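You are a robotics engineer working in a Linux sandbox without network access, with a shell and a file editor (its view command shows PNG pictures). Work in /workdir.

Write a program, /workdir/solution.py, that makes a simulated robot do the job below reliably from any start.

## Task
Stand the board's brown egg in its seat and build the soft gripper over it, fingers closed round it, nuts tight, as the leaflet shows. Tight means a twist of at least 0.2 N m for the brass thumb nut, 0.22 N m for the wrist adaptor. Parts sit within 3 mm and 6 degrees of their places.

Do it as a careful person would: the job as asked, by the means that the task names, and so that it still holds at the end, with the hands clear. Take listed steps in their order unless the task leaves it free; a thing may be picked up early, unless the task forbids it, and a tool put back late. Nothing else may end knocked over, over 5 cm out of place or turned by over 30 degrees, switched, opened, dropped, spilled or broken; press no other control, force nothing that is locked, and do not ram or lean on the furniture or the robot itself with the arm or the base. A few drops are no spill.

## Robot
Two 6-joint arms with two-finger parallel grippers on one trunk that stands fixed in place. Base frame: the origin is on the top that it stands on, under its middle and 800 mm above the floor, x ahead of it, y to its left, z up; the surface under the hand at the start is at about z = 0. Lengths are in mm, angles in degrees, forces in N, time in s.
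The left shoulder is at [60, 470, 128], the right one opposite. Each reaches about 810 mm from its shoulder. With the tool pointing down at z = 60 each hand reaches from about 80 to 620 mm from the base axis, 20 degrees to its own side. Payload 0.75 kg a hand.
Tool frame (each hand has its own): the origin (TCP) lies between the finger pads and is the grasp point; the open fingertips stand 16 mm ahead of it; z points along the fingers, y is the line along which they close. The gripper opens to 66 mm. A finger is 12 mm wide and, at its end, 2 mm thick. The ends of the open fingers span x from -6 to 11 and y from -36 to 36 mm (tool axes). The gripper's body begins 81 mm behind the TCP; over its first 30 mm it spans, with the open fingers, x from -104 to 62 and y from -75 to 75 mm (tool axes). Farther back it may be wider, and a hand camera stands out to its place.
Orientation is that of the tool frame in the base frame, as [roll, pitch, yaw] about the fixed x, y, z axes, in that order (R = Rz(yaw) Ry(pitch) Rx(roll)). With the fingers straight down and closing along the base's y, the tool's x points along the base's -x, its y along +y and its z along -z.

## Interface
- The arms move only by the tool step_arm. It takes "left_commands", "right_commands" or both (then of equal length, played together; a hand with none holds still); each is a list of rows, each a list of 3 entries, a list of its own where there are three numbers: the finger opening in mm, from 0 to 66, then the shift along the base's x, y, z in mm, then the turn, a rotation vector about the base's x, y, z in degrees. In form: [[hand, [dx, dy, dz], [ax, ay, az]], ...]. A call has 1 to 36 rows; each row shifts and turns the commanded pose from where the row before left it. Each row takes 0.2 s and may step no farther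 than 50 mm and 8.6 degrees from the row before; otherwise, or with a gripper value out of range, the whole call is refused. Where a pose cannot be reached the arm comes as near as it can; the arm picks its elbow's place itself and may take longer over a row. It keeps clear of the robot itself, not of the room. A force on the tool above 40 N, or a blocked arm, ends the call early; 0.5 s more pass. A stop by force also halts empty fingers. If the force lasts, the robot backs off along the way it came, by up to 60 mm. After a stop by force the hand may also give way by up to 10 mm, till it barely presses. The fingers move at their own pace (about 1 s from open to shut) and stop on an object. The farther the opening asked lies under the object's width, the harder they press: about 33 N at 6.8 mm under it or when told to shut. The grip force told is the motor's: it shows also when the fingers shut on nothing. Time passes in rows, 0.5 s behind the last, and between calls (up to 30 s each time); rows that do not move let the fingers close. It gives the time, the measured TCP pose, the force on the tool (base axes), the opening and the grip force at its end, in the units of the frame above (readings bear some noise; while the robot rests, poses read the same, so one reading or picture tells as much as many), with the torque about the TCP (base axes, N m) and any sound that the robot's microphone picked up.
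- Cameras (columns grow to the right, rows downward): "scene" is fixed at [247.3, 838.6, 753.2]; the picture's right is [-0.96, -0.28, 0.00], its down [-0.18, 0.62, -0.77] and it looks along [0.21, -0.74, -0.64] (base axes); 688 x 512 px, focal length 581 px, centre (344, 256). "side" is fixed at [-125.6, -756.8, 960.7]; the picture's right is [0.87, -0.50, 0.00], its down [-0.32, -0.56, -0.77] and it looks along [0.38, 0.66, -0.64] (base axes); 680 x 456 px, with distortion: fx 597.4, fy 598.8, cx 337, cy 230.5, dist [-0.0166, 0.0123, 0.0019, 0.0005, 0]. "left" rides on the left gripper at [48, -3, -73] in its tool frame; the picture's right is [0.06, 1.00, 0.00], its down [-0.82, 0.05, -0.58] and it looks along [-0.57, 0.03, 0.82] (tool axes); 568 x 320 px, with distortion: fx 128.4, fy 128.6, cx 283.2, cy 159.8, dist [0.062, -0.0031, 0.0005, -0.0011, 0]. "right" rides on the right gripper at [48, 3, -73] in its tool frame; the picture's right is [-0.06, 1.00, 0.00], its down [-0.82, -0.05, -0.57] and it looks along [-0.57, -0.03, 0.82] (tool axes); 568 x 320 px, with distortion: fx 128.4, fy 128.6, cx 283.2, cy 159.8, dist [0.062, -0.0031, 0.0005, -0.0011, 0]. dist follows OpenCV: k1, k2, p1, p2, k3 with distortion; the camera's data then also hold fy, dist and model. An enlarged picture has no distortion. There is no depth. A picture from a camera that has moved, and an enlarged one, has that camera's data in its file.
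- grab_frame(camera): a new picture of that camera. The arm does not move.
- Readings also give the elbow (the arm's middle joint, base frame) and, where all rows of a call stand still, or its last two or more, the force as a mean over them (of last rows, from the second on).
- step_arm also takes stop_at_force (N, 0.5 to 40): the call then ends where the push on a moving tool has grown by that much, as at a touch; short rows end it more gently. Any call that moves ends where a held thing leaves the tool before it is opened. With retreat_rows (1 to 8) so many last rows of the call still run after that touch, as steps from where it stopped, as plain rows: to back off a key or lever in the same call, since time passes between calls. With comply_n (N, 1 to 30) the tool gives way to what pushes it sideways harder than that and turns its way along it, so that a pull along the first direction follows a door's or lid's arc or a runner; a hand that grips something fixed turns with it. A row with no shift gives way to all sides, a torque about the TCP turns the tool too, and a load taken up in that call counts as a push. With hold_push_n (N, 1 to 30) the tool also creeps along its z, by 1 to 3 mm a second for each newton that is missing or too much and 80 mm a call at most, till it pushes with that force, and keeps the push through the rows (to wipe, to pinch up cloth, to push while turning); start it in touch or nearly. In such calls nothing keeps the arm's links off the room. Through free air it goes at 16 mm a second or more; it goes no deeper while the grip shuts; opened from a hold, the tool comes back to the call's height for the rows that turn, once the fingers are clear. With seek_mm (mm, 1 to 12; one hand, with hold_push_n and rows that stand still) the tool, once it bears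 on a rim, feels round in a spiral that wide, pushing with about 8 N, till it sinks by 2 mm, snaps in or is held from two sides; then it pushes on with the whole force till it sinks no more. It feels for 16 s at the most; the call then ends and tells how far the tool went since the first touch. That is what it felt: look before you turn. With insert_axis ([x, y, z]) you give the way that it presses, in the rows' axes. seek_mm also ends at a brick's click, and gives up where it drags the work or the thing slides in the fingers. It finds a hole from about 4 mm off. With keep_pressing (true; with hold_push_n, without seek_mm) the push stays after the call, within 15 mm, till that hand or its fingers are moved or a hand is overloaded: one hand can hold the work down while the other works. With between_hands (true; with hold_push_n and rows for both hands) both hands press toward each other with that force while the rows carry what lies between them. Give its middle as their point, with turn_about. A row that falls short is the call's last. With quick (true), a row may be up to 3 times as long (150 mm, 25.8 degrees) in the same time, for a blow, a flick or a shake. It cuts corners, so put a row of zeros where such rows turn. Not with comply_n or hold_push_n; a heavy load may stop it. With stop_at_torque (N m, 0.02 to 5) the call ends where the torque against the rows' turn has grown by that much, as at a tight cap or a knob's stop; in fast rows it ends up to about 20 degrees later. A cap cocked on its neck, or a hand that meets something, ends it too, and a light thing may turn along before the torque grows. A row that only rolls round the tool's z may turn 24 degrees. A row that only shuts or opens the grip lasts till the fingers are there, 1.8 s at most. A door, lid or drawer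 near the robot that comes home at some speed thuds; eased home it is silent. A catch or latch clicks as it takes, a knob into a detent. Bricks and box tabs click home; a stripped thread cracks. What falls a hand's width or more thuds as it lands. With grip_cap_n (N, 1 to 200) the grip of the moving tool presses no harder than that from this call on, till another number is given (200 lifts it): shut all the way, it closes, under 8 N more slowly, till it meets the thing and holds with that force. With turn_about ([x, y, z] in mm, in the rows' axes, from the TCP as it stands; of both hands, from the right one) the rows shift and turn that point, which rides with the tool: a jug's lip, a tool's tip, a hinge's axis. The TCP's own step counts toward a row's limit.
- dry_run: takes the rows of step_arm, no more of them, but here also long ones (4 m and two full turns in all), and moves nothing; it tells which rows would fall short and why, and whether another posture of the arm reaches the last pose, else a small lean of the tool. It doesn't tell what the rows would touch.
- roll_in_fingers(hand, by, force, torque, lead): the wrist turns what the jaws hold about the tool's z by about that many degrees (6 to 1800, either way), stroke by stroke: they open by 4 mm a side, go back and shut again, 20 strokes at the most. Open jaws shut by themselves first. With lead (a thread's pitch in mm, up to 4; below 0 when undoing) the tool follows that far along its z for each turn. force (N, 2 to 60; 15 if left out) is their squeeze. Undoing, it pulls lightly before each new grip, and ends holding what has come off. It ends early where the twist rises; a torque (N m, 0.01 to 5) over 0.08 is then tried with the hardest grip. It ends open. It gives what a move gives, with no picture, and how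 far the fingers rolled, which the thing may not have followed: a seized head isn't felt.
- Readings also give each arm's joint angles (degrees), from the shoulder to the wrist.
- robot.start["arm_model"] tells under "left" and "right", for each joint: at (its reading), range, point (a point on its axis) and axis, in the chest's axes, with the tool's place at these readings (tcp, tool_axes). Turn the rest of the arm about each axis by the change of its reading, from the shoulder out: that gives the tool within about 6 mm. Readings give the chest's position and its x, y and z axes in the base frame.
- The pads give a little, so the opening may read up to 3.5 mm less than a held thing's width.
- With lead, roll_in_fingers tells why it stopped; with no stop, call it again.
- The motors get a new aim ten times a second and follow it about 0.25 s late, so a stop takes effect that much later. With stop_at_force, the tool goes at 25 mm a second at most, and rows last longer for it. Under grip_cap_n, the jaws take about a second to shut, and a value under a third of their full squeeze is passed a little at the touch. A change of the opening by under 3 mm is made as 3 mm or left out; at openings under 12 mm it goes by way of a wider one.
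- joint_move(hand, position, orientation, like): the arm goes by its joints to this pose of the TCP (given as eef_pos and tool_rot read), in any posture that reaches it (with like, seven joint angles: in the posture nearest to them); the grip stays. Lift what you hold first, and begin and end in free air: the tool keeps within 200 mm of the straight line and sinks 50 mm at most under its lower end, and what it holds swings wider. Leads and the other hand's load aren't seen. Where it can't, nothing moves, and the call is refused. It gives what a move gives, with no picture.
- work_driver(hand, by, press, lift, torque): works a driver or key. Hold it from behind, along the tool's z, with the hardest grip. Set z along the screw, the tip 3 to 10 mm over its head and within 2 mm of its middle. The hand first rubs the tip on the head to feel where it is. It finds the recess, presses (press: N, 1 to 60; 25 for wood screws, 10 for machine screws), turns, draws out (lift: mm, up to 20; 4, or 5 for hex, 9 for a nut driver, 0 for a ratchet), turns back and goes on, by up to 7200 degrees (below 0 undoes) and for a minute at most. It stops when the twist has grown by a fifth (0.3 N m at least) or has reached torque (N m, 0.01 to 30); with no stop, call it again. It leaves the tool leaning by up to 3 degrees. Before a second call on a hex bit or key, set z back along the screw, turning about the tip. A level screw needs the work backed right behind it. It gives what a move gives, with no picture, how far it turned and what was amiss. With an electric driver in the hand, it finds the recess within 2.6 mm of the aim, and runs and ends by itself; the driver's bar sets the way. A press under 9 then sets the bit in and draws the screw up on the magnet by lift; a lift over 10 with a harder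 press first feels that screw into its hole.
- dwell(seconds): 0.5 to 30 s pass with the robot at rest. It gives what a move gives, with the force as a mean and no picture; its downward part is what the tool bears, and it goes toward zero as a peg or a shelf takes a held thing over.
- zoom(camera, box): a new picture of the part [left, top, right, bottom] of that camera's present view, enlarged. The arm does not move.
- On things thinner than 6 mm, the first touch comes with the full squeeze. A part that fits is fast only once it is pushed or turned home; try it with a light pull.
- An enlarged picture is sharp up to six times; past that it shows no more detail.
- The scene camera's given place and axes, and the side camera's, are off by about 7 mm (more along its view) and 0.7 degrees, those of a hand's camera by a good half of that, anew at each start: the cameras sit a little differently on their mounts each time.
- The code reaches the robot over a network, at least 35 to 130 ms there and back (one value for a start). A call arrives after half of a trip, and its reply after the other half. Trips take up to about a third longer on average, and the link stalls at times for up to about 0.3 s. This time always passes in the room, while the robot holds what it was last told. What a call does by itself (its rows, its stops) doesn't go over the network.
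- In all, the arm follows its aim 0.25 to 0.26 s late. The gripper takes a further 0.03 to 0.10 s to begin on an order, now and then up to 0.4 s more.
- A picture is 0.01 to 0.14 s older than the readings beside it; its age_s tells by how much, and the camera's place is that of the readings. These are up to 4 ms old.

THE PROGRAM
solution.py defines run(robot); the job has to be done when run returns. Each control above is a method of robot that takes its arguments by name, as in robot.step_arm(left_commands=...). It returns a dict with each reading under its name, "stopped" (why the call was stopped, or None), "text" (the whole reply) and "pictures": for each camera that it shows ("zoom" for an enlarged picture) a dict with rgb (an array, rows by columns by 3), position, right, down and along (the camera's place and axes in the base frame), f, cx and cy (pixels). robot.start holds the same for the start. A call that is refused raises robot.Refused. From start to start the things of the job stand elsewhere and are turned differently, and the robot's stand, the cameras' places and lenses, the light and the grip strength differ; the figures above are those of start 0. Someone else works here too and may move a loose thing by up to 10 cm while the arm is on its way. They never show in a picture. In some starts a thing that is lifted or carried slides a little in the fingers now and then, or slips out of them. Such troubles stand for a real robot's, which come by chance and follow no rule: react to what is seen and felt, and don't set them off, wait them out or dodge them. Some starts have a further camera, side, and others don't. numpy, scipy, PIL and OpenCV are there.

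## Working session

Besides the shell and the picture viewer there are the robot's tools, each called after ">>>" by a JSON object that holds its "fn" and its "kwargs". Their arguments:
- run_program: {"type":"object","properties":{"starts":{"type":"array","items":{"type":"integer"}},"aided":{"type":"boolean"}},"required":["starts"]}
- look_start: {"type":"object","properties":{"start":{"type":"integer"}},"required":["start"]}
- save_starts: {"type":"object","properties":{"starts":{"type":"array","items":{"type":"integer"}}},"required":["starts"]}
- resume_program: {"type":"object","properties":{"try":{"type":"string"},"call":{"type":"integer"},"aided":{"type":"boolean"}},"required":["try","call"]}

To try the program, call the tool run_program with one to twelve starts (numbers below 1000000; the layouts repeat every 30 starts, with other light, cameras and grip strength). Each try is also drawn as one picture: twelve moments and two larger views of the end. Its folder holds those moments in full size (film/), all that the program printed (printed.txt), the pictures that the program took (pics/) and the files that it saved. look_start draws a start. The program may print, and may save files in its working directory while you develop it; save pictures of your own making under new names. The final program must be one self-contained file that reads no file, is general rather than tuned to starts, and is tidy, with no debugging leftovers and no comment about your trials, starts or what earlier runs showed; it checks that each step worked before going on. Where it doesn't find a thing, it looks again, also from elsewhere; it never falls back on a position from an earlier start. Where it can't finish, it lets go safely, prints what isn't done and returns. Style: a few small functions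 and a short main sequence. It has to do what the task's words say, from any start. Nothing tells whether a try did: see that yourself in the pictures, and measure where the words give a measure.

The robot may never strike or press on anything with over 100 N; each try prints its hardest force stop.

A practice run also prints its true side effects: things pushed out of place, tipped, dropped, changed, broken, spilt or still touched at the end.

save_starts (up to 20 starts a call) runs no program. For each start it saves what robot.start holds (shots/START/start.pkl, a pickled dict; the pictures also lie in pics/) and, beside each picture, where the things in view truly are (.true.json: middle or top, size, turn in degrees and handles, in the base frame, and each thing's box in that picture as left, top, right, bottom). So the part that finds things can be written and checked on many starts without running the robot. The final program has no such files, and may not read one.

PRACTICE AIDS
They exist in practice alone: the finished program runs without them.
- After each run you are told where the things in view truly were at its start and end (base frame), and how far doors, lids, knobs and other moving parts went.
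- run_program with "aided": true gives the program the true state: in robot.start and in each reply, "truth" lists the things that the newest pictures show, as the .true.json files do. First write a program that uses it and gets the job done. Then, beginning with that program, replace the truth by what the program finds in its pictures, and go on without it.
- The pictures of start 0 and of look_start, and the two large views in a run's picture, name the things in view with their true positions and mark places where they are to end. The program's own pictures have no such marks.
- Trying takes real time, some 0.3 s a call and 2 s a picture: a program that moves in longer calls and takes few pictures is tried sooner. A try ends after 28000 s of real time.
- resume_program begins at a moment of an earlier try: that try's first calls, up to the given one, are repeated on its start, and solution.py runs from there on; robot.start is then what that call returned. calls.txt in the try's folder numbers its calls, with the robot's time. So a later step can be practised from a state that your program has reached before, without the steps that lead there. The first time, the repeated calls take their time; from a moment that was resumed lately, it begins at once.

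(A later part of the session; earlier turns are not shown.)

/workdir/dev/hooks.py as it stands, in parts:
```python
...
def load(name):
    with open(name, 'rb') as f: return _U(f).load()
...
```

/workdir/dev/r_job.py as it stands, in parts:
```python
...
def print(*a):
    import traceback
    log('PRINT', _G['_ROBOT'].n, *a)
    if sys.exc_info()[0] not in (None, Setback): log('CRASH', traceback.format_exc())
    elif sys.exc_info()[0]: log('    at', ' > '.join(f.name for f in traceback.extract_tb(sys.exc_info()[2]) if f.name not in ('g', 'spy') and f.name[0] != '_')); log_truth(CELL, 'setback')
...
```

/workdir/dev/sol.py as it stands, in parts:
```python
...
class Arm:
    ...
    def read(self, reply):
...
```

>>> {"fn": "run_program", "kwargs": {"starts": [1020,1021,1022,1023,1024,1025,1026,1027,1028,1029,1030,1031]}}

```text
start 1020: the program ran to its end; ended at 2198 s after 1668 calls; force stops 0; side effects: none; picture: runs/061_start1020/film.png
truly, at the start (base frame, mm): egg seat middle [219.0, 205.0, 18.0], turned 95.0 degrees; test egg middle [342.0, 362.0, 51.0], turned 94.0 degrees; gripper palm middle [490.0, 352.0, 52.0], turned -42.0 degrees; bellows finger middle [457.0, -44.0, 109.0], turned 0.0 degrees; seal ring middle [518.0, -156.0, 21.0], turned 102.0 degrees; bellows finger middle [457.0, -100.0, 109.0], turned 0.0 degrees; seal ring middle [413.0, -22.0, 28.0], turned 82.0 degrees; bellows finger middle [457.0, -156.0, 109.0], turned 0.0 degrees; seal ring middle [282.0, 184.0, 28.0], turned -9.0 degrees; air manifold middle [280.0, -65.0, 29.0], turned -90.0 degrees; brass thumb nut middle [347.0, 276.0, 30.0], turned -73.0 degrees; brass thumb nut middle [295.0, 284.0, 30.0], turned -174.0 degrees; brass thumb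 nut middle [263.0, 66.0, 30.0], turned -74.0 degrees; wrist adaptor middle [302.0, -194.0, 45.0], turned -32.0 degrees; inlet coupling middle [195.0, 256.0, 7.0], turned 111.0 degrees; trial stand middle [376.0, 100.0, 110.0], turned -90.0 degrees
truly, at the end (base frame, mm): egg seat middle [365.0, 78.0, 49.0], turned -177.0 degrees; test egg middle [364.0, 76.0, 83.0], turned -148.0 degrees; gripper palm middle [358.0, 66.0, 203.0], turned 148.0 degrees; bellows finger middle [440.0, -51.0, 104.0], turned -51.0 degrees; seal ring middle [519.0, -157.0, 21.0], turned 102.0 degrees; bellows finger middle [384.0, 109.0, 146.0], turned 58.0 degrees; seal ring middle [419.0, -42.0, 28.0], turned 82.0 degrees; bellows finger middle [381.0, 45.0, 146.0], turned -62.0 degrees; seal ring middle [286.0, 163.0, 28.0], turned -8.0 degrees; air manifold middle [286.0, -86.0, 29.0], turned -90.0 degrees; brass thumb nut middle [332.0, 140.0, 190.0], turned 94.0 degrees; brass thumb nut middle [328.0, 19.0, 190.0], turned -89.0 degrees; brass thumb nut middle [435.0, 75.0, 190.0], turned -167.0 degrees; wrist adaptor middle [309.0, -215.0, 45.0], turned -32.0 degrees; inlet coupling middle [195.0, 256.0, 7.0], turned 111.0 degrees; left soft finger tip middle [305.0, -654.0, 108.0], turned to -0.0 degrees (shut 0.0, open 40.0)
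truly, parts that move: left soft finger tip turns from 0 (shut) to 40 (open) degrees: -0 at the start, -0 to -0 on the way, -0 at the end
Once more: the finger is not where it was.
Once more: the finger is not where it was seen.
Once more: no finger is to be seen.
Once more: the finger is not where it was seen.
Once more: the finger is not where it was seen.
Once more: the finger is not where it was seen.
Once more: no finger is to be seen.
Once more: the finger is not where it was seen.
Once more: the finger is not where it was seen.
Once more: no finger is to be seen.
Once more: the finger is not where it was seen.
Once more: the finger is not where it was seen.
Not finished: the finger is not fitted, and the leaflet's later steps are not done.

start 1021: the program did not end by itself; ended at 0 s after 0 calls; force stops 0; side effects: none; picture: runs/061_start1021/film.png
truly, at the start (base frame, mm): egg seat middle [217.0, 31.0, 18.0], turned 91.0 degrees; test egg middle [73.0, 232.0, 20.0], turned -135.0 degrees; gripper palm middle [501.0, 202.0, 52.0], turned 166.0 degrees; bellows finger middle [456.0, -144.0, 109.0], turned 0.0 degrees; seal ring middle [340.0, 204.0, 28.0], turned 77.0 degrees; bellows finger middle [456.0, -200.0, 109.0], turned 0.0 degrees; seal ring middle [397.0, -149.0, 28.0], turned -166.0 degrees; bellows finger middle [456.0, -256.0, 109.0], turned 0.0 degrees; seal ring middle [502.0, -144.0, 28.0], turned 51.0 degrees; air manifold middle [376.0, -286.0, 29.0], turned 49.0 degrees; brass thumb nut middle [347.0, 260.0, 30.0], turned -90.0 degrees; brass thumb nut middle [478.0, 90.0, 30.0], turned -5.0 degrees; brass thumb nut middle [269.0, 113.0, 30.0], turned 53.0 degrees; wrist adaptor middle [253.0, -336.0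, 21.0], turned 0.0 degrees; inlet coupling middle [332.0, 101.0, 30.0], turned 3.0 degrees; trial stand middle [376.0, 0.0, 110.0], turned -90.0 degrees
truly, at the end (base frame, mm): egg seat middle [217.0, 31.0, 18.0], turned 91.0 degrees; test egg middle [73.0, 232.0, 20.0], turned -135.0 degrees; gripper palm middle [501.0, 202.0, 52.0], turned 166.0 degrees; bellows finger middle [456.0, -144.0, 109.0], turned 0.0 degrees; seal ring middle [340.0, 204.0, 28.0], turned 77.0 degrees; bellows finger middle [456.0, -200.0, 109.0], turned 0.0 degrees; seal ring middle [397.0, -149.0, 28.0], turned -166.0 degrees; bellows finger middle [456.0, -256.0, 109.0], turned 0.0 degrees; seal ring middle [502.0, -144.0, 28.0], turned 51.0 degrees; air manifold middle [376.0, -286.0, 29.0], turned 49.0 degrees; brass thumb nut middle [347.0, 260.0, 30.0], turned -90.0 degrees; brass thumb nut middle [478.0, 90.0, 30.0], turned -5.0 degrees; brass thumb nut middle [269.0, 113.0, 30.0], turned 53.0 degrees; wrist adaptor middle [253.0, -336.0, 21.0], turned 0.0 degrees; inlet coupling middle [332.0, 101.0, 30.0], turned 3.0 degrees; trial stand middle [376.0, 0.0, 110.0], turned -90.0 degrees

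start 1022: the program ran to its end; ended at 2466 s after 2144 calls; force stops 0; side effects: none; picture: runs/061_start1022/film.png
truly, at the start (base frame, mm): egg seat middle [343.0, 213.0, 37.0], turned 69.0 degrees; test egg middle [280.0, 208.0, 53.0], turned -90.0 degrees; gripper palm middle [483.0, 190.0, 52.0], turned 140.0 degrees; bellows finger middle [457.0, -194.0, 109.0], turned 0.0 degrees; seal ring middle [514.0, -186.0, 23.0], turned -37.0 degrees; bellows finger middle [456.0, -250.0, 109.0], turned 0.0 degrees; seal ring middle [397.0, -331.0, 28.0], turned -132.0 degrees; bellows finger middle [456.0, -306.0, 109.0], turned 0.0 degrees; seal ring middle [349.0, -184.0, 28.0], turned 4.0 degrees; air manifold middle [259.0, -206.0, 29.0], turned -90.0 degrees; brass thumb nut middle [275.0, -21.0, 30.0], turned 77.0 degrees; brass thumb nut middle [343.0, 150.0, 30.0], turned -90.0 degrees; brass thumb nut middle [267.0, 72.0, 30.0], turned 37.0 degrees; wrist adaptor middle [315.0, -340.0, 45.0], turned 14.0 degrees; inlet coupling middle [349.0, 56.0, 30.0], turned 166.0 degrees; trial stand middle [376.0, -50.0, 110.0], turned -90.0 degrees
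truly, at the end (base frame, mm): egg seat middle [372.0, -54.0, 49.0], turned -144.0 degrees; test egg middle [372.0, -54.0, 83.0], turned -144.0 degrees; gripper palm middle [366.0, -42.0, 203.0], turned 28.0 degrees; bellows finger middle [390.0, -86.0, 146.0], turned -63.0 degrees; seal ring middle [333.0, -52.0, 203.0], turned -29.0 degrees; bellows finger middle [336.0, -52.0, 146.0], turned 178.0 degrees; seal ring middle [391.0, -89.0, 203.0], turned -74.0 degrees; bellows finger middle [393.0, -22.0, 146.0], turned 57.0 degrees; seal ring middle [395.0, -18.0, 203.0], turned 4.0 degrees; air manifold middle [379.0, -45.0, 214.0], turned 147.0 degrees; brass thumb nut middle [335.0, -113.0, 190.0], turned 57.0 degrees; brass thumb nut middle [340.0, 8.0, 190.0], turned -38.0 degrees; brass thumb nut middle [442.0, -56.0, 190.0], turned 16.0 degrees; wrist adaptor middle [373.0, -54.0, 243.0], turned 151.0 degrees; inlet coupling middle [373.0, -54.0, 266.0], turned 111.0 degrees; small brown mushroom middle [328.0, 548.0, 20.0], turned 109.0 degrees
Once more: the nut is not where it was.
Once more: the nut is not where it was seen.
Once more: the hand does not get round the nut.

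start 1023: the program ran to its end; ended at 2356 s after 1946 calls; force stops 0; side effects: none; picture: runs/061_start1023/film.png
truly, at the start (base frame, mm): egg seat middle [218.0, 192.0, 37.0], turned 23.0 degrees; test egg middle [507.0, 23.0, 34.0], turned -105.0 degrees; gripper palm middle [455.0, 263.0, 52.0], turned -69.0 degrees; bellows finger middle [407.0, -144.0, 109.0], turned 0.0 degrees; seal ring middle [383.0, -317.0, 12.0], turned -2.0 degrees; bellows finger middle [407.0, -200.0, 109.0], turned 0.0 degrees; seal ring middle [421.0, -77.0, 28.0], turned -175.0 degrees; bellows finger middle [406.0, -256.0, 109.0], turned 0.0 degrees; seal ring middle [451.0, -166.0, 28.0], turned -118.0 degrees; air manifold middle [226.0, -167.0, 29.0], turned 174.0 degrees; brass thumb nut middle [443.0, 137.0, 30.0], turned -21.0 degrees; brass thumb nut middle [310.0, 210.0, 30.0], turned 41.0 degrees; brass thumb nut middle [289.0, 261.0, 30.0], turned -99.0 degrees; wrist adaptor middle [336.0, -118.0, 45.0], turned -74.0 degrees; inlet coupling middle [198.0, 18.0, 30.0], turned -141.0 degrees; trial stand middle [326.0, 0.0, 110.0], turned -90.0 degrees
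truly, at the end (base frame, mm): egg seat middle [316.0, -2.0, 49.0], turned -38.0 degrees; test egg middle [316.0, -2.0, 83.0], turned -143.0 degrees; gripper palm middle [310.0, -13.0, 203.0], turned 149.0 degrees; bellows finger middle [333.0, -34.0, 146.0], turned -61.0 degrees; seal ring middle [335.0, -37.0, 203.0], turned -174.0 degrees; bellows finger middle [279.0, 0.0, 146.0], turned 179.0 degrees; seal ring middle [276.0, 0.0, 203.0], turned -9.0 degrees; bellows finger middle [336.0, 30.0, 146.0], turned 59.0 degrees; seal ring middle [338.0, 33.0, 203.0], turned 112.0 degrees; air manifold middle [321.0, -11.0, 214.0], turned 27.0 degrees; brass thumb nut middle [282.0, 59.0, 190.0], turned -130.0 degrees; brass thumb nut middle [386.0, -3.0, 190.0], turned 174.0 degrees; brass thumb nut middle [280.0, -62.0, 190.0], turned 69.0 degrees; wrist adaptor middle [316.0, -2.0, 243.0], turned -75.0 degrees; inlet coupling middle [316.0, -2.0, 266.0], turned 113.0 degrees; white mushroom middle [342.0, 505.0, 18.0], turned -132.0 degrees

start 1024: the program did not end by itself; ended at 0 s after 0 calls; force stops 0; side effects: none; picture: runs/061_start1024/film.png
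truly, at the start (base frame, mm): egg seat middle [251.0, 183.0, 37.0], turned 78.0 degrees; test egg middle [330.0, 198.0, 51.0], turned -125.0 degrees; gripper palm middle [460.0, 186.0, 52.0], turned 0.0 degrees; bellows finger middle [457.0, -144.0, 109.0], turned 0.0 degrees; seal ring middle [514.0, -86.0, 22.0], turned 28.0 degrees; bellows finger middle [457.0, -200.0, 109.0], turned 0.0 degrees; seal ring middle [514.0, -25.0, 23.0], turned -94.0 degrees; bellows finger middle [456.0, -256.0, 109.0], turned 0.0 degrees; seal ring middle [377.0, -260.0, 28.0], turned 83.0 degrees; air manifold middle [274.0, -157.0, 29.0], turned -176.0 degrees; brass thumb nut middle [251.0, 70.0, 30.0], turned -39.0 degrees; brass thumb nut middle [437.0, 309.0, 25.0], turned 21.0 degrees; brass thumb nut middle [345.0, 283.0, 30.0], turned 163.0 degrees; wrist adaptor middle [260.0, -237.0, 45.0], turned -97.0 degrees; inlet coupling middle [514.0, 70.0, 27.0], turned 26.0 degrees; trial stand middle [376.0, 0.0, 110.0], turned -90.0 degrees
truly, at the end (base frame, mm): egg seat middle [251.0, 183.0, 37.0], turned 78.0 degrees; test egg middle [330.0, 198.0, 51.0], turned -125.0 degrees; gripper palm middle [460.0, 186.0, 52.0], turned 0.0 degrees; bellows finger middle [457.0, -144.0, 109.0], turned 0.0 degrees; seal ring middle [514.0, -86.0, 22.0], turned 28.0 degrees; bellows finger middle [457.0, -200.0, 109.0], turned 0.0 degrees; seal ring middle [514.0, -25.0, 23.0], turned -94.0 degrees; bellows finger middle [456.0, -256.0, 109.0], turned 0.0 degrees; seal ring middle [377.0, -260.0, 28.0], turned 83.0 degrees; air manifold middle [274.0, -157.0, 29.0], turned -176.0 degrees; brass thumb nut middle [251.0, 70.0, 30.0], turned -39.0 degrees; brass thumb nut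 middle [437.0, 309.0, 25.0], turned 21.0 degrees; brass thumb nut middle [345.0, 283.0, 30.0], turned 163.0 degrees; wrist adaptor middle [260.0, -237.0, 45.0], turned -97.0 degrees; inlet coupling middle [514.0, 70.0, 27.0], turned 26.0 degrees; trial stand middle [376.0, 0.0, 110.0], turned -90.0 degrees

start 1025: the program ran to its end; ended at 2446 s after 2051 calls; force stops 0; side effects: none; picture: runs/061_start1025/film.png
truly, at the start (base frame, mm): egg seat middle [489.0, 115.0, 37.0], turned -2.0 degrees; test egg middle [280.0, 258.0, 53.0], turned -90.0 degrees; gripper palm middle [475.0, 293.0, 52.0], turned 57.0 degrees; bellows finger middle [457.0, -144.0, 109.0], turned 0.0 degrees; seal ring middle [353.0, -178.0, 28.0], turned 26.0 degrees; bellows finger middle [457.0, -200.0, 109.0], turned 0.0 degrees; seal ring middle [406.0, -269.0, 28.0], turned -38.0 degrees; bellows finger middle [457.0, -256.0, 109.0], turned 0.0 degrees; seal ring middle [278.0, -26.0, 28.0], turned -33.0 degrees; air manifold middle [244.0, -172.0, 29.0], turned 122.0 degrees; brass thumb nut middle [196.0, 132.0, 8.0], turned 84.0 degrees; brass thumb nut middle [256.0, 11.0, 30.0], turned -87.0 degrees; brass thumb nut middle [326.0, 158.0, 30.0], turned 178.0 degrees; wrist adaptor middle [330.0, -268.0, 45.0], turned -90.0 degrees; inlet coupling middle [317.0, 208.0, 31.0], turned -173.0 degrees; trial stand middle [376.0, 0.0, 110.0], turned -90.0 degrees
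truly, at the end (base frame, mm): egg seat middle [367.0, -7.0, 49.0], turned 103.0 degrees; test egg middle [367.0, -7.0, 83.0], turned 60.0 degrees; gripper palm middle [379.0, -6.0, 203.0], turned -91.0 degrees; bellows finger middle [329.0, -5.0, 146.0], turned 179.0 degrees; seal ring middle [326.0, -4.0, 203.0], turned 124.0 degrees; bellows finger middle [384.0, -39.0, 146.0], turned -61.0 degrees; seal ring middle [385.0, -42.0, 203.0], turned 51.0 degrees; bellows finger middle [386.0, 25.0, 146.0], turned 58.0 degrees; seal ring middle [388.0, 28.0, 203.0], turned -84.0 degrees; air manifold middle [371.0, -15.0, 214.0], turned 27.0 degrees; brass thumb nut middle [330.0, -66.0, 190.0], turned -35.0 degrees; brass thumb nut middle [437.0, -8.0, 190.0], turned -58.0 degrees; brass thumb nut middle [333.0, 55.0, 190.0], turned -79.0 degrees; wrist adaptor middle [366.0, -6.0, 243.0], turned -41.0 degrees; inlet coupling middle [366.0, -6.0, 266.0], turned 164.0 degrees; small brown mushroom middle [325.0, 474.0, 21.0], turned -50.0 degrees

start 1026: the program ran to its end; ended at 2774 s after 2189 calls; force stops 0; side effects: none; picture: runs/061_start1026/film.png
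truly, at the start (base frame, mm): egg seat middle [253.0, 105.0, 37.0], turned -151.0 degrees; test egg middle [299.0, 216.0, 51.0], turned -108.0 degrees; gripper palm middle [468.0, 254.0, 52.0], turned 93.0 degrees; bellows finger middle [457.0, -94.0, 109.0], turned 0.0 degrees; seal ring middle [502.0, -163.0, 28.0], turned -45.0 degrees; bellows finger middle [457.0, -150.0, 109.0], turned 0.0 degrees; seal ring middle [327.0, -61.0, 28.0], turned -150.0 degrees; bellows finger middle [457.0, -206.0, 109.0], turned 0.0 degrees; seal ring middle [519.0, 28.0, 21.0], turned -90.0 degrees; air manifold middle [227.0, -86.0, 21.0], turned -116.0 degrees; brass thumb nut middle [359.0, 182.0, 30.0], turned -44.0 degrees; brass thumb nut middle [355.0, 263.0, 30.0], turned -68.0 degrees; brass thumb nut middle [391.0, -85.0, 30.0], turned -168.0 degrees; wrist adaptor middle [353.0, -234.0, 45.0], turned -75.0 degrees; inlet coupling middle [424.0, 360.0, 26.0], turned 60.0 degrees; trial stand middle [376.0, 50.0, 110.0], turned -90.0 degrees
truly, at the end (base frame, mm): egg seat middle [351.0, 48.0, 49.0], turned 163.0 degrees; test egg middle [350.0, 48.0, 83.0], turned 40.0 degrees; gripper palm middle [344.0, 37.0, 203.0], turned 148.0 degrees; bellows finger middle [369.0, 79.0, 146.0], turned 58.0 degrees; seal ring middle [310.0, 50.0, 203.0], turned 124.0 degrees; bellows finger middle [367.0, 16.0, 146.0], turned -62.0 degrees; seal ring middle [368.0, 13.0, 203.0], turned -176.0 degrees; bellows finger middle [313.0, 50.0, 146.0], turned 178.0 degrees; seal ring middle [371.0, 82.0, 203.0], turned -10.0 degrees; air manifold middle [340.0, 49.0, 214.0], turned -93.0 degrees; brass thumb nut middle [420.0, 46.0, 190.0], turned 60.0 degrees; brass thumb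 nut middle [317.0, 110.0, 190.0], turned 122.0 degrees; brass thumb nut middle [314.0, -11.0, 190.0], turned -171.0 degrees; wrist adaptor middle [350.0, 48.0, 243.0], turned -36.0 degrees; inlet coupling middle [350.0, 48.0, 266.0], turned 6.0 degrees; left soft finger tip middle [305.0, -704.0, 108.0], turned to -0.0 degrees (shut 0.0, open 40.0)
truly, parts that move: left soft finger tip turns from 0 (shut) to 40 (open) degrees: -0 at the start, -0 to -0 on the way, -0 at the end; left soft finger upper link turns from 0 (shut) to 40 (open) degrees: -0.1 at the start, -0.1 to -0.1 on the way, -0.1 at the end; air pump switch slides from 0 (shut) to 16 (open) mm: 0 at the start, 0 to 0 on the way, 0 at the end; egg box lid turns from 0 (shut) to 150 (open) degrees: -0 at the start, -0 to -0 on the way, -0 at the end
Once more: the ring is not where it was.
Once more: the ring is not where it was seen.
Once more: the ring has slipped.
Once more: there is no room round the ring.
Once more: the left hand met something.

start 1027: the program ran to its end; ended at 2214 s after 1950 calls; force stops 0; side effects: none; picture: runs/061_start1027/film.png
truly, at the start (base frame, mm): egg seat middle [268.0, 13.0, 37.0], turned 13.0 degrees; test egg middle [280.0, 358.0, 53.0], turned -90.0 degrees; gripper palm middle [467.0, 350.0, 52.0], turned -123.0 degrees; bellows finger middle [457.0, -44.0, 109.0], turned 0.0 degrees; seal ring middle [492.0, -4.0, 28.0], turned -45.0 degrees; bellows finger middle [457.0, -100.0, 109.0], turned 0.0 degrees; seal ring middle [297.0, -155.0, 28.0], turned -42.0 degrees; bellows finger middle [457.0, -156.0, 109.0], turned 0.0 degrees; seal ring middle [481.0, 157.0, 28.0], turned 62.0 degrees; air manifold middle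 [238.0, -75.0, 26.0], turned -8.0 degrees; brass thumb nut middle [333.0, 377.0, 30.0], turned 155.0 degrees; brass thumb nut middle [328.0, 225.0, 30.0], turned -103.0 degrees; brass thumb nut middle [363.0, -68.0, 30.0], turned 0.0 degrees; wrist adaptor middle [397.0, -174.0, 45.0], turned -119.0 degrees; inlet coupling middle [246.0, 64.0, 30.0], turned -152.0 degrees; trial stand middle [376.0, 100.0, 110.0], turned -90.0 degrees
truly, at the end (base frame, mm): egg seat middle [365.0, 102.0, 49.0], turned -94.0 degrees; test egg middle [365.0, 102.0, 83.0], turned 25.0 degrees; gripper palm middle [358.0, 113.0, 203.0], turned 28.0 degrees; bellows finger middle [384.0, 133.0, 146.0], turned 59.0 degrees; bellows finger middle [328.0, 104.0, 146.0], turned 178.0 degrees; seal ring middle [383.0, 67.0, 203.0], turned -23.0 degrees; bellows finger middle [381.0, 70.0, 146.0], turned -60.0 degrees; seal ring middle [385.0, 136.0, 203.0], turned 80.0 degrees; air manifold middle [369.0, 94.0, 214.0], turned 27.0 degrees; brass thumb nut middle [434.0, 101.0, 190.0], turned -44.0 degrees; brass thumb nut middle [331.0, 164.0, 190.0], turned -121.0 degrees; brass thumb nut middle [328.0, 42.0, 190.0], turned -133.0 degrees; wrist adaptor middle [364.0, 102.0, 242.0], turned -114.0 degrees; inlet coupling middle [365.0, 102.0, 266.0], turned -111.0 degrees; left soft finger tip middle [305.0, -654.0, 108.0], turned to -0.0 degrees (shut 0.0, open 40.0); left soft finger upper link middle [305.0, -653.0, 85.0], turned to -0.1 degrees (shut 0.0, open 40.0)
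truly, parts that move: left soft finger tip turns from 0 (shut) to 40 (open) degrees: -0 at the start, -0 to -0 on the way, -0 at the end; left soft finger upper link turns from 0 (shut) to 40 (open) degrees: -0.1 at the start, -0.1 to -0.1 on the way, -0.1 at the end
Once more: the hand does not get round the nut.

start 1028: the program ran to its end; ended at 2130 s after 1758 calls; force stops 0; side effects: none; picture: runs/061_start1028/film.png
truly, at the start (base frame, mm): egg seat middle [439.0, 91.0, 37.0], turned -111.0 degrees; test egg middle [282.0, 318.0, 51.0], turned -35.0 degrees; gripper palm middle [398.0, 250.0, 52.0], turned -90.0 degrees; bellows finger middle [407.0, -94.0, 109.0], turned 0.0 degrees; seal ring middle [464.0, -138.0, 19.0], turned 145.0 degrees; bellows finger middle [407.0, -150.0, 109.0], turned 0.0 degrees; seal ring middle [423.0, 20.0, 28.0], turned -77.0 degrees; bellows finger middle [407.0, -206.0, 109.0], turned 0.0 degrees; seal ring middle [366.0, -151.0, 28.0], turned 17.0 degrees; air manifold middle [230.0, -115.0, 29.0], turned -90.0 degrees; brass thumb nut middle [391.0, 365.0, 27.0], turned 4.0 degrees; brass thumb nut middle [200.0, -24.0, 30.0], turned 14.0 degrees; brass thumb nut middle [451.0, -40.0, 30.0], turned 6.0 degrees; wrist adaptor middle [314.0, -139.0, 45.0], turned 178.0 degrees; inlet coupling middle [129.0, 162.0, 7.0], turned -60.0 degrees; trial stand middle [326.0, 50.0, 110.0], turned -90.0 degrees
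truly, at the end (base frame, mm): egg seat middle [314.0, 43.0, 49.0], turned -126.0 degrees; test egg middle [314.0, 43.0, 83.0], turned -126.0 degrees; gripper palm middle [308.0, 32.0, 203.0], turned 150.0 degrees; bellows finger middle [333.0, 74.0, 146.0], turned 61.0 degrees; seal ring middle [274.0, 44.0, 203.0], turned 50.0 degrees; bellows finger middle [332.0, 10.0, 146.0], turned -60.0 degrees; seal ring middle [335.0, 77.0, 203.0], turned 51.0 degrees; bellows finger middle [277.0, 43.0, 146.0], turned 179.0 degrees; seal ring middle [334.0, 7.0, 203.0], turned 81.0 degrees; air manifold middle [319.0, 51.0, 214.0], turned 148.0 degrees; brass thumb nut middle [278.0, -17.0, 190.0], turned -150.0 degrees; brass thumb nut middle [383.0, 43.0, 190.0], turned -17.0 degrees; brass thumb nut middle [279.0, 104.0, 190.0], turned 122.0 degrees; wrist adaptor middle [314.0, 43.0, 243.0], turned -166.0 degrees; inlet coupling middle [314.0, 43.0, 266.0], turned 171.0 degrees; left soft finger tip middle [255.0, -704.0, 108.0], turned to -0.0 degrees (shut 0.0, open 40.0)
truly, parts that move: air pump switch slides from 0 (shut) to 16 (open) mm: 0 at the start, 0 to 0 on the way, 0 at the end; left soft finger upper link turns from 0 (shut) to 40 (open) degrees: -0.1 at the start, -0.1 to -0.1 on the way, -0.1 at the end; left soft finger tip turns from 0 (shut) to 40 (open) degrees: -0 at the start, -0 to -0 on the way, -0 at the end
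Once more: the right hand met something.

start 1029: the program ran to its end; ended at 2759 s after 2276 calls; force stops 0; side effects: none; picture: runs/061_start1029/film.png
truly, at the start (base frame, mm): egg seat middle [497.0, -14.0, 37.0], turned -13.0 degrees; test egg middle [247.0, -4.0, 51.0], turned -173.0 degrees; gripper palm middle [458.0, 209.0, 52.0], turned 72.0 degrees; bellows finger middle [457.0, -144.0, 109.0], turned 0.0 degrees; seal ring middle [337.0, -318.0, 10.0], turned 58.0 degrees; bellows finger middle [457.0, -200.0, 109.0], turned 0.0 degrees; seal ring middle [414.0, -319.0, 10.0], turned -153.0 degrees; bellows finger middle [456.0, -256.0, 109.0], turned 0.0 degrees; seal ring middle [367.0, -256.0, 28.0], turned -93.0 degrees; air manifold middle [252.0, -162.0, 29.0], turned -37.0 degrees; brass thumb nut middle [262.0, -69.0, 30.0], turned -102.0 degrees; brass thumb nut middle [211.0, 76.0, 8.0], turned -6.0 degrees; brass thumb nut middle [263.0, 131.0, 30.0], turned -98.0 degrees; wrist adaptor middle [287.0, -287.0, 45.0], turned 71.0 degrees; inlet coupling middle [324.0, 131.0, 30.0], turned 154.0 degrees; trial stand middle [376.0, 0.0, 110.0], turned -90.0 degrees
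truly, at the end (base frame, mm): egg seat middle [365.0, -5.0, 49.0], turned -58.0 degrees; test egg middle [365.0, -5.0, 83.0], turned -120.0 degrees; gripper palm middle [359.0, -17.0, 203.0], turned 150.0 degrees; bellows finger middle [328.0, -6.0, 146.0], turned -180.0 degrees; seal ring middle [384.0, -41.0, 203.0], turned 46.0 degrees; bellows finger middle [383.0, -38.0, 146.0], turned -60.0 degrees; seal ring middle [325.0, -5.0, 203.0], turned 172.0 degrees; bellows finger middle [384.0, 26.0, 146.0], turned 60.0 degrees; seal ring middle [386.0, 29.0, 203.0], turned 37.0 degrees; air manifold middle [370.0, -15.0, 214.0], turned 29.0 degrees; brass thumb nut middle [329.0, -66.0, 190.0], turned -167.0 degrees; brass thumb nut middle [329.0, 56.0, 190.0], turned -53.0 degrees; brass thumb nut middle [434.0, -5.0, 190.0], turned 126.0 degrees; wrist adaptor middle [365.0, -6.0, 243.0], turned -140.0 degrees; inlet coupling middle [365.0, -6.0, 266.0], turned 85.0 degrees; small brown mushroom middle [355.0, 510.0, 20.0], turned 42.0 degrees
truly, parts that move: left soft finger tip turns from 0 (shut) to 40 (open) degrees: -0 at the start, -0 to -0 on the way, -0 at the end
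Once more: the nut is not where it was.
Once more: the nut is not where it was seen.
Once more: the nut is not where it was seen.
Once more: the nut is not where it was seen.
Once more: the right hand met something.

start 1030: the program ran to its end; ended at 2074 s after 1682 calls; force stops 0; side effects: none; picture: runs/061_start1030/film.png
truly, at the start (base frame, mm): egg seat middle [196.0, 209.0, 37.0], turned -90.0 degrees; test egg middle [75.0, 328.0, 20.0], turned 62.0 degrees; gripper palm middle [376.0, 346.0, 52.0], turned 91.0 degrees; bellows finger middle [407.0, -44.0, 109.0], turned 0.0 degrees; seal ring middle [384.0, 219.0, 28.0], turned -69.0 degrees; bellows finger middle [407.0, -100.0, 109.0], turned 0.0 degrees; seal ring middle [357.0, -59.0, 28.0], turned 85.0 degrees; bellows finger middle [407.0, -156.0, 109.0], turned 0.0 degrees; seal ring middle [211.0, 107.0, 28.0], turned 18.0 degrees; air manifold middle [254.0, -96.0, 29.0], turned 89.0 degrees; brass thumb nut middle [259.0, 388.0, 30.0], turned 88.0 degrees; brass thumb nut middle [448.0, 155.0, 30.0], turned -89.0 degrees; brass thumb nut middle [248.0, 233.0, 30.0], turned 151.0 degrees; wrist adaptor middle [231.0, -196.0, 45.0], turned -49.0 degrees; inlet coupling middle [245.0, 275.0, 30.0], turned -151.0 degrees; trial stand middle [326.0, 100.0, 110.0], turned -90.0 degrees
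truly, at the end (base frame, mm): egg seat middle [316.0, 87.0, 49.0], turned -151.0 degrees; test egg middle [316.0, 88.0, 83.0], turned -59.0 degrees; gripper palm middle [329.0, 87.0, 203.0], turned -92.0 degrees; bellows finger middle [336.0, 118.0, 146.0], turned 59.0 degrees; seal ring middle [338.0, 120.0, 203.0], turned 36.0 degrees; bellows finger middle [333.0, 54.0, 146.0], turned -63.0 degrees; seal ring middle [277.0, 89.0, 203.0], turned 123.0 degrees; bellows finger middle [280.0, 88.0, 146.0], turned 178.0 degrees; seal ring middle [335.0, 51.0, 203.0], turned -120.0 degrees; air manifold middle [321.0, 79.0, 214.0], turned 28.0 degrees; brass thumb nut middle [279.0, 28.0, 190.0], turned 130.0 degrees; brass thumb nut middle [386.0, 85.0, 190.0], turned -78.0 degrees; brass thumb nut middle [283.0, 149.0, 190.0], turned 11.0 degrees; wrist adaptor middle [316.0, 87.0, 243.0], turned -163.0 degrees; inlet coupling middle [316.0, 87.0, 266.0], turned 170.0 degrees; left soft finger tip middle [255.0, -654.0, 108.0], turned to -0.0 degrees (shut 0.0, open 40.0)
truly, parts that move: air pump switch slides from 0 (shut) to 16 (open) mm: 0 at the start, 0 to 0 on the way, 0 at the end; left soft finger tip turns from 0 (shut) to 40 (open) degrees: -0 at the start, -0 to -0 on the way, -0 at the end

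start 1031: the program ran to its end; ended at 2490 s after 2152 calls; force stops 0; side effects: none; picture: runs/061_start1031/film.png
truly, at the start (base frame, mm): egg seat middle [216.0, 176.0, 18.0], turned 101.0 degrees; test egg middle [193.0, 285.0, 20.0], turned -42.0 degrees; gripper palm middle [499.0, 270.0, 52.0], turned -149.0 degrees; bellows finger middle [457.0, -94.0, 109.0], turned 0.0 degrees; seal ring middle [491.0, -247.0, 28.0], turned -73.0 degrees; bellows finger middle [457.0, -150.0, 109.0], turned 0.0 degrees; seal ring middle [473.0, 39.0, 28.0], turned 77.0 degrees; bellows finger middle [457.0, -206.0, 109.0], turned 0.0 degrees; seal ring middle [439.0, -263.0, 12.0], turned -174.0 degrees; air manifold middle [280.0, -115.0, 29.0], turned -90.0 degrees; brass thumb nut middle [347.0, 310.0, 30.0], turned -90.0 degrees; brass thumb nut middle [208.0, -25.0, 8.0], turned -120.0 degrees; brass thumb nut middle [487.0, -3.0, 30.0], turned -152.0 degrees; wrist adaptor middle [204.0, -227.0, 21.0], turned -87.0 degrees; inlet coupling middle [259.0, 112.0, 30.0], turned -120.0 degrees; trial stand middle [376.0, 50.0, 110.0], turned -90.0 degrees
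truly, at the end (base frame, mm): egg seat middle [350.0, 49.0, 49.0], turned 19.0 degrees; test egg middle [350.0, 49.0, 83.0], turned 20.0 degrees; gripper palm middle [362.0, 51.0, 203.0], turned -82.0 degrees; bellows finger middle [364.0, 83.0, 146.0], turned 68.0 degrees; seal ring middle [374.0, 17.0, 203.0], turned -122.0 degrees; bellows finger middle [372.0, 20.0, 146.0], turned -52.0 degrees; seal ring middle [365.0, 86.0, 203.0], turned 161.0 degrees; bellows finger middle [314.0, 45.0, 146.0], turned -172.0 degrees; seal ring middle [310.0, 45.0, 203.0], turned 30.0 degrees; air manifold middle [353.0, 58.0, 214.0], turned 157.0 degrees; brass thumb nut middle [419.0, 59.0, 190.0], turned 22.0 degrees; brass thumb nut middle [324.0, -15.0, 190.0], turned 34.0 degrees; brass thumb nut middle [307.0, 105.0, 190.0], turned -57.0 degrees; wrist adaptor middle [350.0, 49.0, 243.0], turned 29.0 degrees; inlet coupling middle [350.0, 49.0, 266.0], turned -151.0 degrees; left soft finger tip middle [305.0, -704.0, 108.0], turned to -0.0 degrees (shut 0.0, open 40.0)
truly, parts that move: left soft finger upper link turns from 0 (shut) to 40 (open) degrees: -0.1 at the start, -0.1 to -0.1 on the way, -0.1 at the end; left soft finger tip turns from 0 (shut) to 40 (open) degrees: -0 at the start, -0 to -0 on the way, -0 at the end
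Once more: the hand does not get round the nut.
Once more: the right hand met something.
Once more: the ring does not sit right.
```

```bash
cd /workdir; ls -la runs/061_start1021 runs/061_start1024; cat runs/061_start1021/printed.txt runs/061_start1024/printed.txt; head -5 runs/061_start1021/calls.txt; ls runs/061_start1021/pics | head; ls -la --time-style=full-iso runs/061_start10*/printed.txt; df -h /workdir /tmp; free -m
```

```text
runs/061_start1021:
total 972
drwxr-xr-x   4 agent agent   4096 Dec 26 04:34 .
drwxr-xr-x 191 agent agent   4096 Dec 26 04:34 ..
drwxr-xr-x   2 agent agent   4096 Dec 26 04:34 film
-rw-r--r--   1 agent agent 850885 Jan  1  1970 film.png
drwxr-xr-x   2 agent agent   4096 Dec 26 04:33 pics
-rw-r--r--   1 agent agent      0 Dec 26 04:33 printed.txt
-rw-r--r--   1 agent agent 126410 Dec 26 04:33 solution.py

runs/061_start1024:
total 968
drwxr-xr-x   4 agent agent   4096 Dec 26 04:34 .
drwxr-xr-x 191 agent agent   4096 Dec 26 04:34 ..
drwxr-xr-x   2 agent agent   4096 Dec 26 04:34 film
-rw-r--r--   1 agent agent 847382 Jan  1  1970 film.png
drwxr-xr-x   2 agent agent   4096 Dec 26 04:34 pics
-rw-r--r--   1 agent agent      0 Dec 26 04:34 printed.txt
-rw-r--r--   1 agent agent 126410 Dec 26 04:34 solution.py
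000_left.json
000_left.png
000_right.json
000_right.png
000_scene.json
000_scene.png
000_side.json
000_side.png
-rw-r--r-- 1 agent agent 619 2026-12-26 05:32:24.857369668 +0000 runs/061_start1020/printed.txt
-rw-r--r-- 1 agent agent   0 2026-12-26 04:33:41.257221048 +0000 runs/061_start1021/printed.txt
-rw-r--r-- 1 agent agent 133 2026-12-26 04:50:22.217263267 +0000 runs/061_start1022/printed.txt
-rw-r--r-- 1 agent agent   0 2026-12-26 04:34:05.593222075 +0000 runs/061_start1023/printed.txt
-rw-r--r-- 1 agent agent   0 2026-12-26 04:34:05.468235104 +0000 runs/061_start1024/printed.txt
-rw-r--r-- 1 agent agent   0 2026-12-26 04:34:03.025221967 +0000 runs/061_start1025/printed.txt
-rw-r--r-- 1 agent agent 204 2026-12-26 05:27:46.601357932 +0000 runs/061_start1026/printed.txt
-rw-r--r-- 1 agent agent  48 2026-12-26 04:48:18.845258064 +0000 runs/061_start1027/printed.txt
-rw-r--r-- 1 agent agent  41 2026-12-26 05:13:55.829322891 +0000 runs/061_start1028/printed.txt
-rw-r--r-- 1 agent agent 216 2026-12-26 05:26:23.753354437 +0000 runs/061_start1029/printed.txt
-rw-r--r-- 1 agent agent   0 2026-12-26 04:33:25.265220374 +0000 runs/061_start1030/printed.txt
-rw-r--r-- 1 agent agent 129 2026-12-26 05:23:44.125347704 +0000 runs/061_start1031/printed.txt
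Filesystem      Size  Used Avail Use% Mounted on
/dev/vda        252G   24G   58G  30% /
/dev/vda        252G   24G   58G  30% /
               total        used        free      shared  buff/cache   available
Mem:            3984         435        2715          13        1129        3549
Swap:              0           0           0head: cannot open 'runs/061_start1021/calls.txt' for reading: No such file or directory
```

View /workdir/runs/061_start1020/film.png

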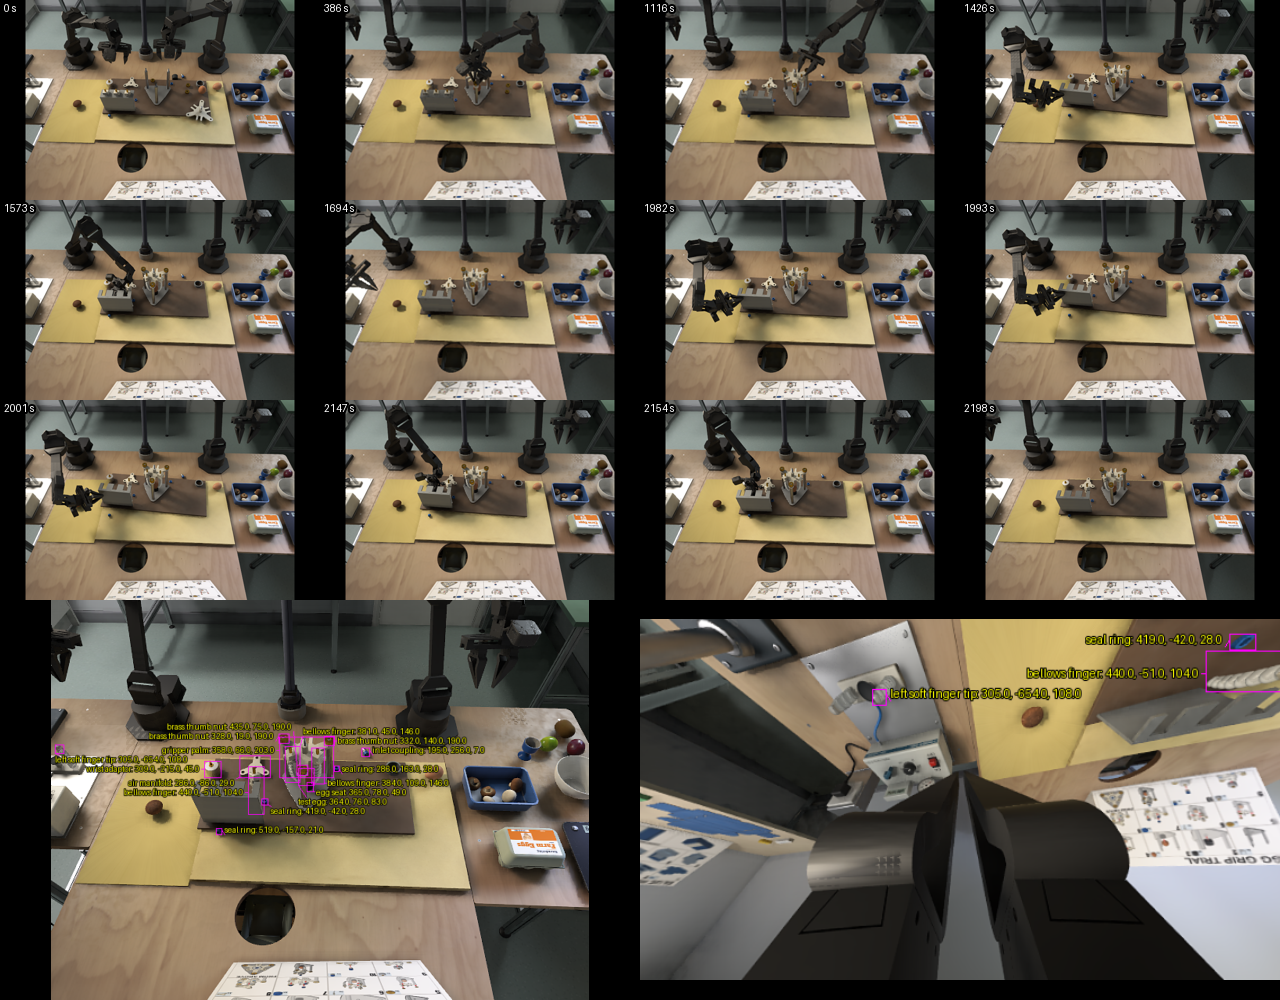

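```bash
cd /workdir; awk 'NR<=3' runs/061_start1020/calls.txt; grep -n 'thud\|snap' runs/061_start1020/calls.txt | head; awk '{ if ($0 ~ /(1[0-3][0-9][0-9])/) print }' runs/061_start1020/calls.txt | sed -n '1,3p'; python3 - <<'EOF'
import re
L=open('/workdir/runs/061_start1020/calls.txt').read().split('\n')
print(len(L))
for l in L[1000:1230]: print(l[:110])
EOF
ls runs/061_start1020/pics | wc -l; ls runs/061_start1020/pics | tail -3; ls runs/061_start1020/film
```

```text
1 18.5 s step_arm
2 21.9 s step_arm
3 27.2 s step_arm
754 1002.3 s step_arm
755 1004.8 s step_arm
756 1007.4 s step_arm
1669
1001 1221.5 s step_arm
1002 1222.2 s step_arm
1003 1223.1 s step_arm
1004 1223.8 s step_arm
1005 1223.9 s zoom
1006 1224.8 s zoom
1007 1225.0 s zoom
1008 1226.3 s step_arm
1009 1227.0 s step_arm
1010 1227.1 s zoom
1011 1228.2 s zoom
1012 1229.4 s zoom
1013 1231.1 s step_arm
1014 1232.0 s step_arm
1015 1232.9 s step_arm
1016 1233.7 s step_arm
1017 1234.5 s step_arm
1018 1235.4 s step_arm
1019 1235.5 s grab_frame
1020 1235.9 s zoom
1021 1243.1 s step_arm
1022 1243.1 s grab_frame
1023 1243.4 s zoom
1024 1245.2 s step_arm
1025 1252.3 s step_arm
1026 1252.3 s grab_frame
1027 1253.0 s zoom
1028 1253.5 s grab_frame
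1029 1253.6 s grab_frame
1030 1253.7 s zoom
1031 1253.8 s zoom
1032 1254.0 s grab_frame
1033 1254.1 s grab_frame
1034 1255.8 s step_arm
1035 1255.8 s grab_frame
1036 1256.3 s zoom
1037 1261.0 s step_arm
1038 1261.0 s grab_frame
1039 1261.2 s zoom
1040 1261.8 s grab_frame
1041 1261.9 s grab_frame
1042 1262.0 s zoom
1043 1262.2 s zoom
1044 1262.3 s grab_frame
1045 1262.4 s grab_frame
1046 1265.2 s step_arm
1047 1265.3 s grab_frame
1048 1265.5 s zoom
1049 1271.3 s step_arm
1050 1274.2 s step_arm
1051 1274.3 s grab_frame
1052 1274.5 s zoom
1053 1277.4 s step_arm
1054 1277.5 s grab_frame
1055 1277.6 s zoom
1056 1280.6 s step_arm
1057 1280.7 s grab_frame
1058 1280.9 s zoom
1059 1287.3 s step_arm
1060 1287.3 s grab_frame
1061 1287.5 s zoom
1062 1289.9 s step_arm
1063 1290.0 s grab_frame
1064 1290.2 s zoom
1065 1294.3 s step_arm
1066 1300.7 s step_arm
1067 1300.7 s grab_frame
1068 1301.0 s zoom
1069 1308.8 s step_arm
1070 1308.9 s grab_frame
1071 1309.1 s zoom
1072 1313.4 s step_arm
1073 1316.6 s step_arm
1074 1316.6 s grab_frame
1075 1316.8 s zoom
1076 1319.3 s step_arm
1077 1319.4 s grab_frame
1078 1319.6 s zoom
1079 1322.8 s step_arm
1080 1322.8 s grab_frame
1081 1323.0 s zoom
1082 1326.4 s step_arm
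1083 1326.4 s grab_frame
1084 1326.6 s zoom
1085 1329.7 s step_arm
1086 1329.8 s grab_frame
1087 1330.0 s zoom
1088 1334.8 s step_arm
1089 1334.9 s grab_frame
1090 1335.1 s zoom
1091 1337.2 s step_arm
1092 1337.2 s grab_frame
1093 1337.4 s zoom
1094 1340.3 s step_arm
1095 1340.3 s grab_frame
1096 1340.5 s zoom
1097 1343.0 s step_arm
1098 1343.0 s grab_frame
1099 1343.2 s zoom
1100 1349.3 s step_arm
1101 1355.7 s step_arm
1102 1355.7 s grab_frame
1103 1355.8 s zoom
1104 1358.3 s step_arm
1105 1358.4 s grab_frame
1106 1358.5 s zoom
1107 1368.0 s grab_frame
1108 1368.1 s grab_frame
1109 1368.1 s zoom
1110 1368.3 s zoom
1111 1368.4 s grab_frame
1112 1368.5 s grab_frame
1113 1371.1 s step_arm
1114 1371.2 s grab_frame
1115 1371.4 s zoom
1116 1378.2 s step_arm
1117 1381.1 s step_arm
1118 1381.2 s grab_frame
1119 1381.4 s zoom
1120 1384.2 s step_arm
1121 1384.2 s grab_frame
1122 1384.4 s zoom
1123 1388.8 s step_arm
1124 1388.9 s grab_frame
1125 1389.1 s zoom
1126 1391.1 s step_arm
1127 1391.1 s grab_frame
1128 1391.3 s zoom
1129 1396.1 s step_arm
1130 1399.3 s step_arm
1131 1399.3 s grab_frame
1132 1399.5 s zoom
1133 1399.6 s grab_frame
1134 1399.8 s zoom
1135 1403.9 s step_arm
1136 1411.6 s step_arm
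1137 1412.4 s step_arm
1138 1413.1 s step_arm
1139 1413.9 s step_arm
1140 1414.6 s step_arm
1141 1415.4 s step_arm
1142 1416.1 s step_arm
1143 1416.2 s grab_frame
1144 1416.7 s grab_frame
1145 1416.8 s zoom
1146 1416.9 s zoom
1147 1417.0 s grab_frame
1148 1417.1 s grab_frame
1149 1417.9 s step_arm
1150 1418.7 s step_arm
1151 1419.4 s step_arm
1152 1419.5 s grab_frame
1153 1420.0 s grab_frame
1154 1420.2 s zoom
1155 1420.3 s zoom
1156 1420.4 s grab_frame
1157 1420.5 s grab_frame
1158 1421.3 s step_arm
1159 1421.3 s grab_frame
1160 1421.8 s grab_frame
1161 1422.0 s zoom
1162 1422.1 s zoom
1163 1422.2 s grab_frame
1164 1422.3 s grab_frame
1165 1423.1 s step_arm
1166 1423.8 s step_arm
1167 1424.6 s step_arm
1168 1425.4 s step_arm
1169 1426.1 s step_arm
1170 1426.1 s grab_frame
1171 1426.7 s grab_frame
1172 1426.9 s zoom
1173 1427.0 s zoom
1174 1427.1 s grab_frame
1175 1427.2 s grab_frame
1176 1429.1 s step_arm
1177 1429.2 s grab_frame
1178 1429.4 s zoom
1179 1433.0 s step_arm
1180 1433.0 s grab_frame
1181 1433.2 s zoom
1182 1433.4 s grab_frame
1183 1433.5 s grab_frame
1184 1433.6 s zoom
1185 1433.7 s zoom
1186 1433.8 s grab_frame
1187 1433.9 s grab_frame
1188 1436.6 s step_arm
1189 1436.6 s grab_frame
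1190 1436.8 s zoom
1191 1440.7 s step_arm
1192 1443.6 s step_arm
1193 1443.7 s grab_frame
1194 1443.9 s zoom
1195 1447.2 s step_arm
1196 1449.6 s step_arm
1197 1449.6 s grab_frame
1198 1449.8 s zoom
1199 1452.8 s step_arm
1200 1452.9 s grab_frame
1201 1453.4 s zoom
1202 1455.6 s step_arm
1203 1455.7 s grab_frame
1204 1455.8 s zoom
1205 1458.8 s step_arm
1206 1458.8 s grab_frame
1207 1459.0 s zoom
1208 1461.6 s step_arm
1209 1461.6 s grab_frame
1210 1461.8 s zoom
1211 1480.1 s step_arm
1212 1480.2 s grab_frame
1213 1480.4 s zoom
1214 1484.3 s step_arm
1215 1484.4 s grab_frame
1216 1484.6 s zoom
1217 1494.8 s grab_frame
1218 1495.0 s grab_frame
1219 1495.1 s zoom
1220 1495.3 s zoom
1221 1495.5 s grab_frame
1222 1495.6 s grab_frame
1223 1498.6 s step_arm
1224 1498.6 s grab_frame
1225 1499.0 s zoom
1226 1502.0 s step_arm
1227 1502.1 s grab_frame
1228 1502.4 s zoom
1229 1505.5 s step_arm
1230 1505.6 s grab_frame
1358
998_zoom.png
999_zoom.json
999_zoom.png
00_0s.png
01_386s.png
02_1116s.png
03_1426s.png
04_1573s.png
05_1694s.png
06_1982s.png
07_1993s.png
08_2001s.png
09_2147s.png
10_2154s.png
11_2198s.png
```

```bash
cd /workdir; ls runs/061_start1020/pics/*.png | sed 's/.*\///' | sort -n | awk -F_ '$1>880 && $1<1050' | tr '\n' ' '; cat dev/pic.py; python3 -c "
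import json; print(json.load(open('runs/061_start1020/pics/1027_zoom.json')))"
```

```text
881_zoom.png 882_zoom.png 883_zoom.png 885_zoom.png 886_zoom.png 887_zoom.png 897_zoom.png 898_zoom.png 899_zoom.png 902_zoom.png 903_zoom.png 904_zoom.png 907_zoom.png 908_zoom.png 909_zoom.png 912_zoom.png 913_zoom.png 914_zoom.png 922_left.png 923_zoom.png 925_left.png 926_zoom.png 930_right.png 931_zoom.png 935_right.png 936_zoom.png 952_zoom.png 954_right.png 955_zoom.png 957_right.png 958_zoom.png 961_zoom.png 962_zoom.png 963_zoom.png 968_zoom.png 969_zoom.png 970_zoom.png 998_zoom.png 999_zoom.png 1000_zoom.png 1003_zoom.png 1004_zoom.png 1005_zoom.png 1008_zoom.png 1009_zoom.png 1010_zoom.png 1021_zoom.png 1022_zoom.png 1023_zoom.png 1029_zoom.png 1030_zoom.png 1031_zoom.png """python3 pic.py folder n1,n2,.. [cols] [crop share]: montage of the pictures taken at (or first after) these calls."""
import sys, glob, cv2, numpy as np
def files(folder):
    calls = [int(l.split()[0]) for l in open('/workdir/runs/%s/calls.txt' % folder) if l.split()[-1] in ('zoom', 'grab_frame')]
    fs = sorted((f for f in glob.glob('/workdir/runs/%s/pics/*.png' % folder) if '/000_' not in f), key=lambda f: int(f.split('/')[-1].split('_')[0]))
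    return dict(zip(calls, fs))
if __name__ == '__main__':
    ims = []; cols = int(sys.argv[2]); share = float(sys.argv[3]) if len(sys.argv) > 3 else 1; W = 1560 // cols; H = int(W * .7)
    for spec in sys.argv[1].split(';'):
        folder, ns = spec.split(':'); F = files(folder)
        for n in map(int, ns.split(',')):
            n = min(k for k in F if k >= n); im = cv2.imread(F[n]); h, w = im.shape[:2]; hh = int(h * share / 2); ww = min(int(hh / .7), w // 2)
            im = cv2.resize(im[h // 2 - hh:h // 2 + hh, w // 2 - ww:w // 2 + ww], (W, H), interpolation=cv2.INTER_CUBIC)
            im = (255 * (im / 255.) ** .75).astype(np.uint8)
            cv2.putText(im, '%s %d' % (folder[9:], n), (4, 18), 0, .6, (0, 255, 255), 2); ims.append(im)
    ims += [ims[0] * 0] * (-len(ims) % cols)
    cv2.imwrite('/workdir/pics/m.png', np.vstack([np.hstack(ims[i:i + cols]) for i in range(0, len(ims), cols)]))Traceback (most recent call last):
  File "<string>", line 2, in <module>
    import json; print(json.load(open('runs/061_start1020/pics/1027_zoom.json')))
                                 ~~~~^^^^^^^^^^^^^^^^^^^^^^^^^^^^^^^^^^^^^^^^^^
FileNotFoundError: [Errno 2] No such file or directory: 'runs/061_start1020/pics/1027_zoom.json'
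```

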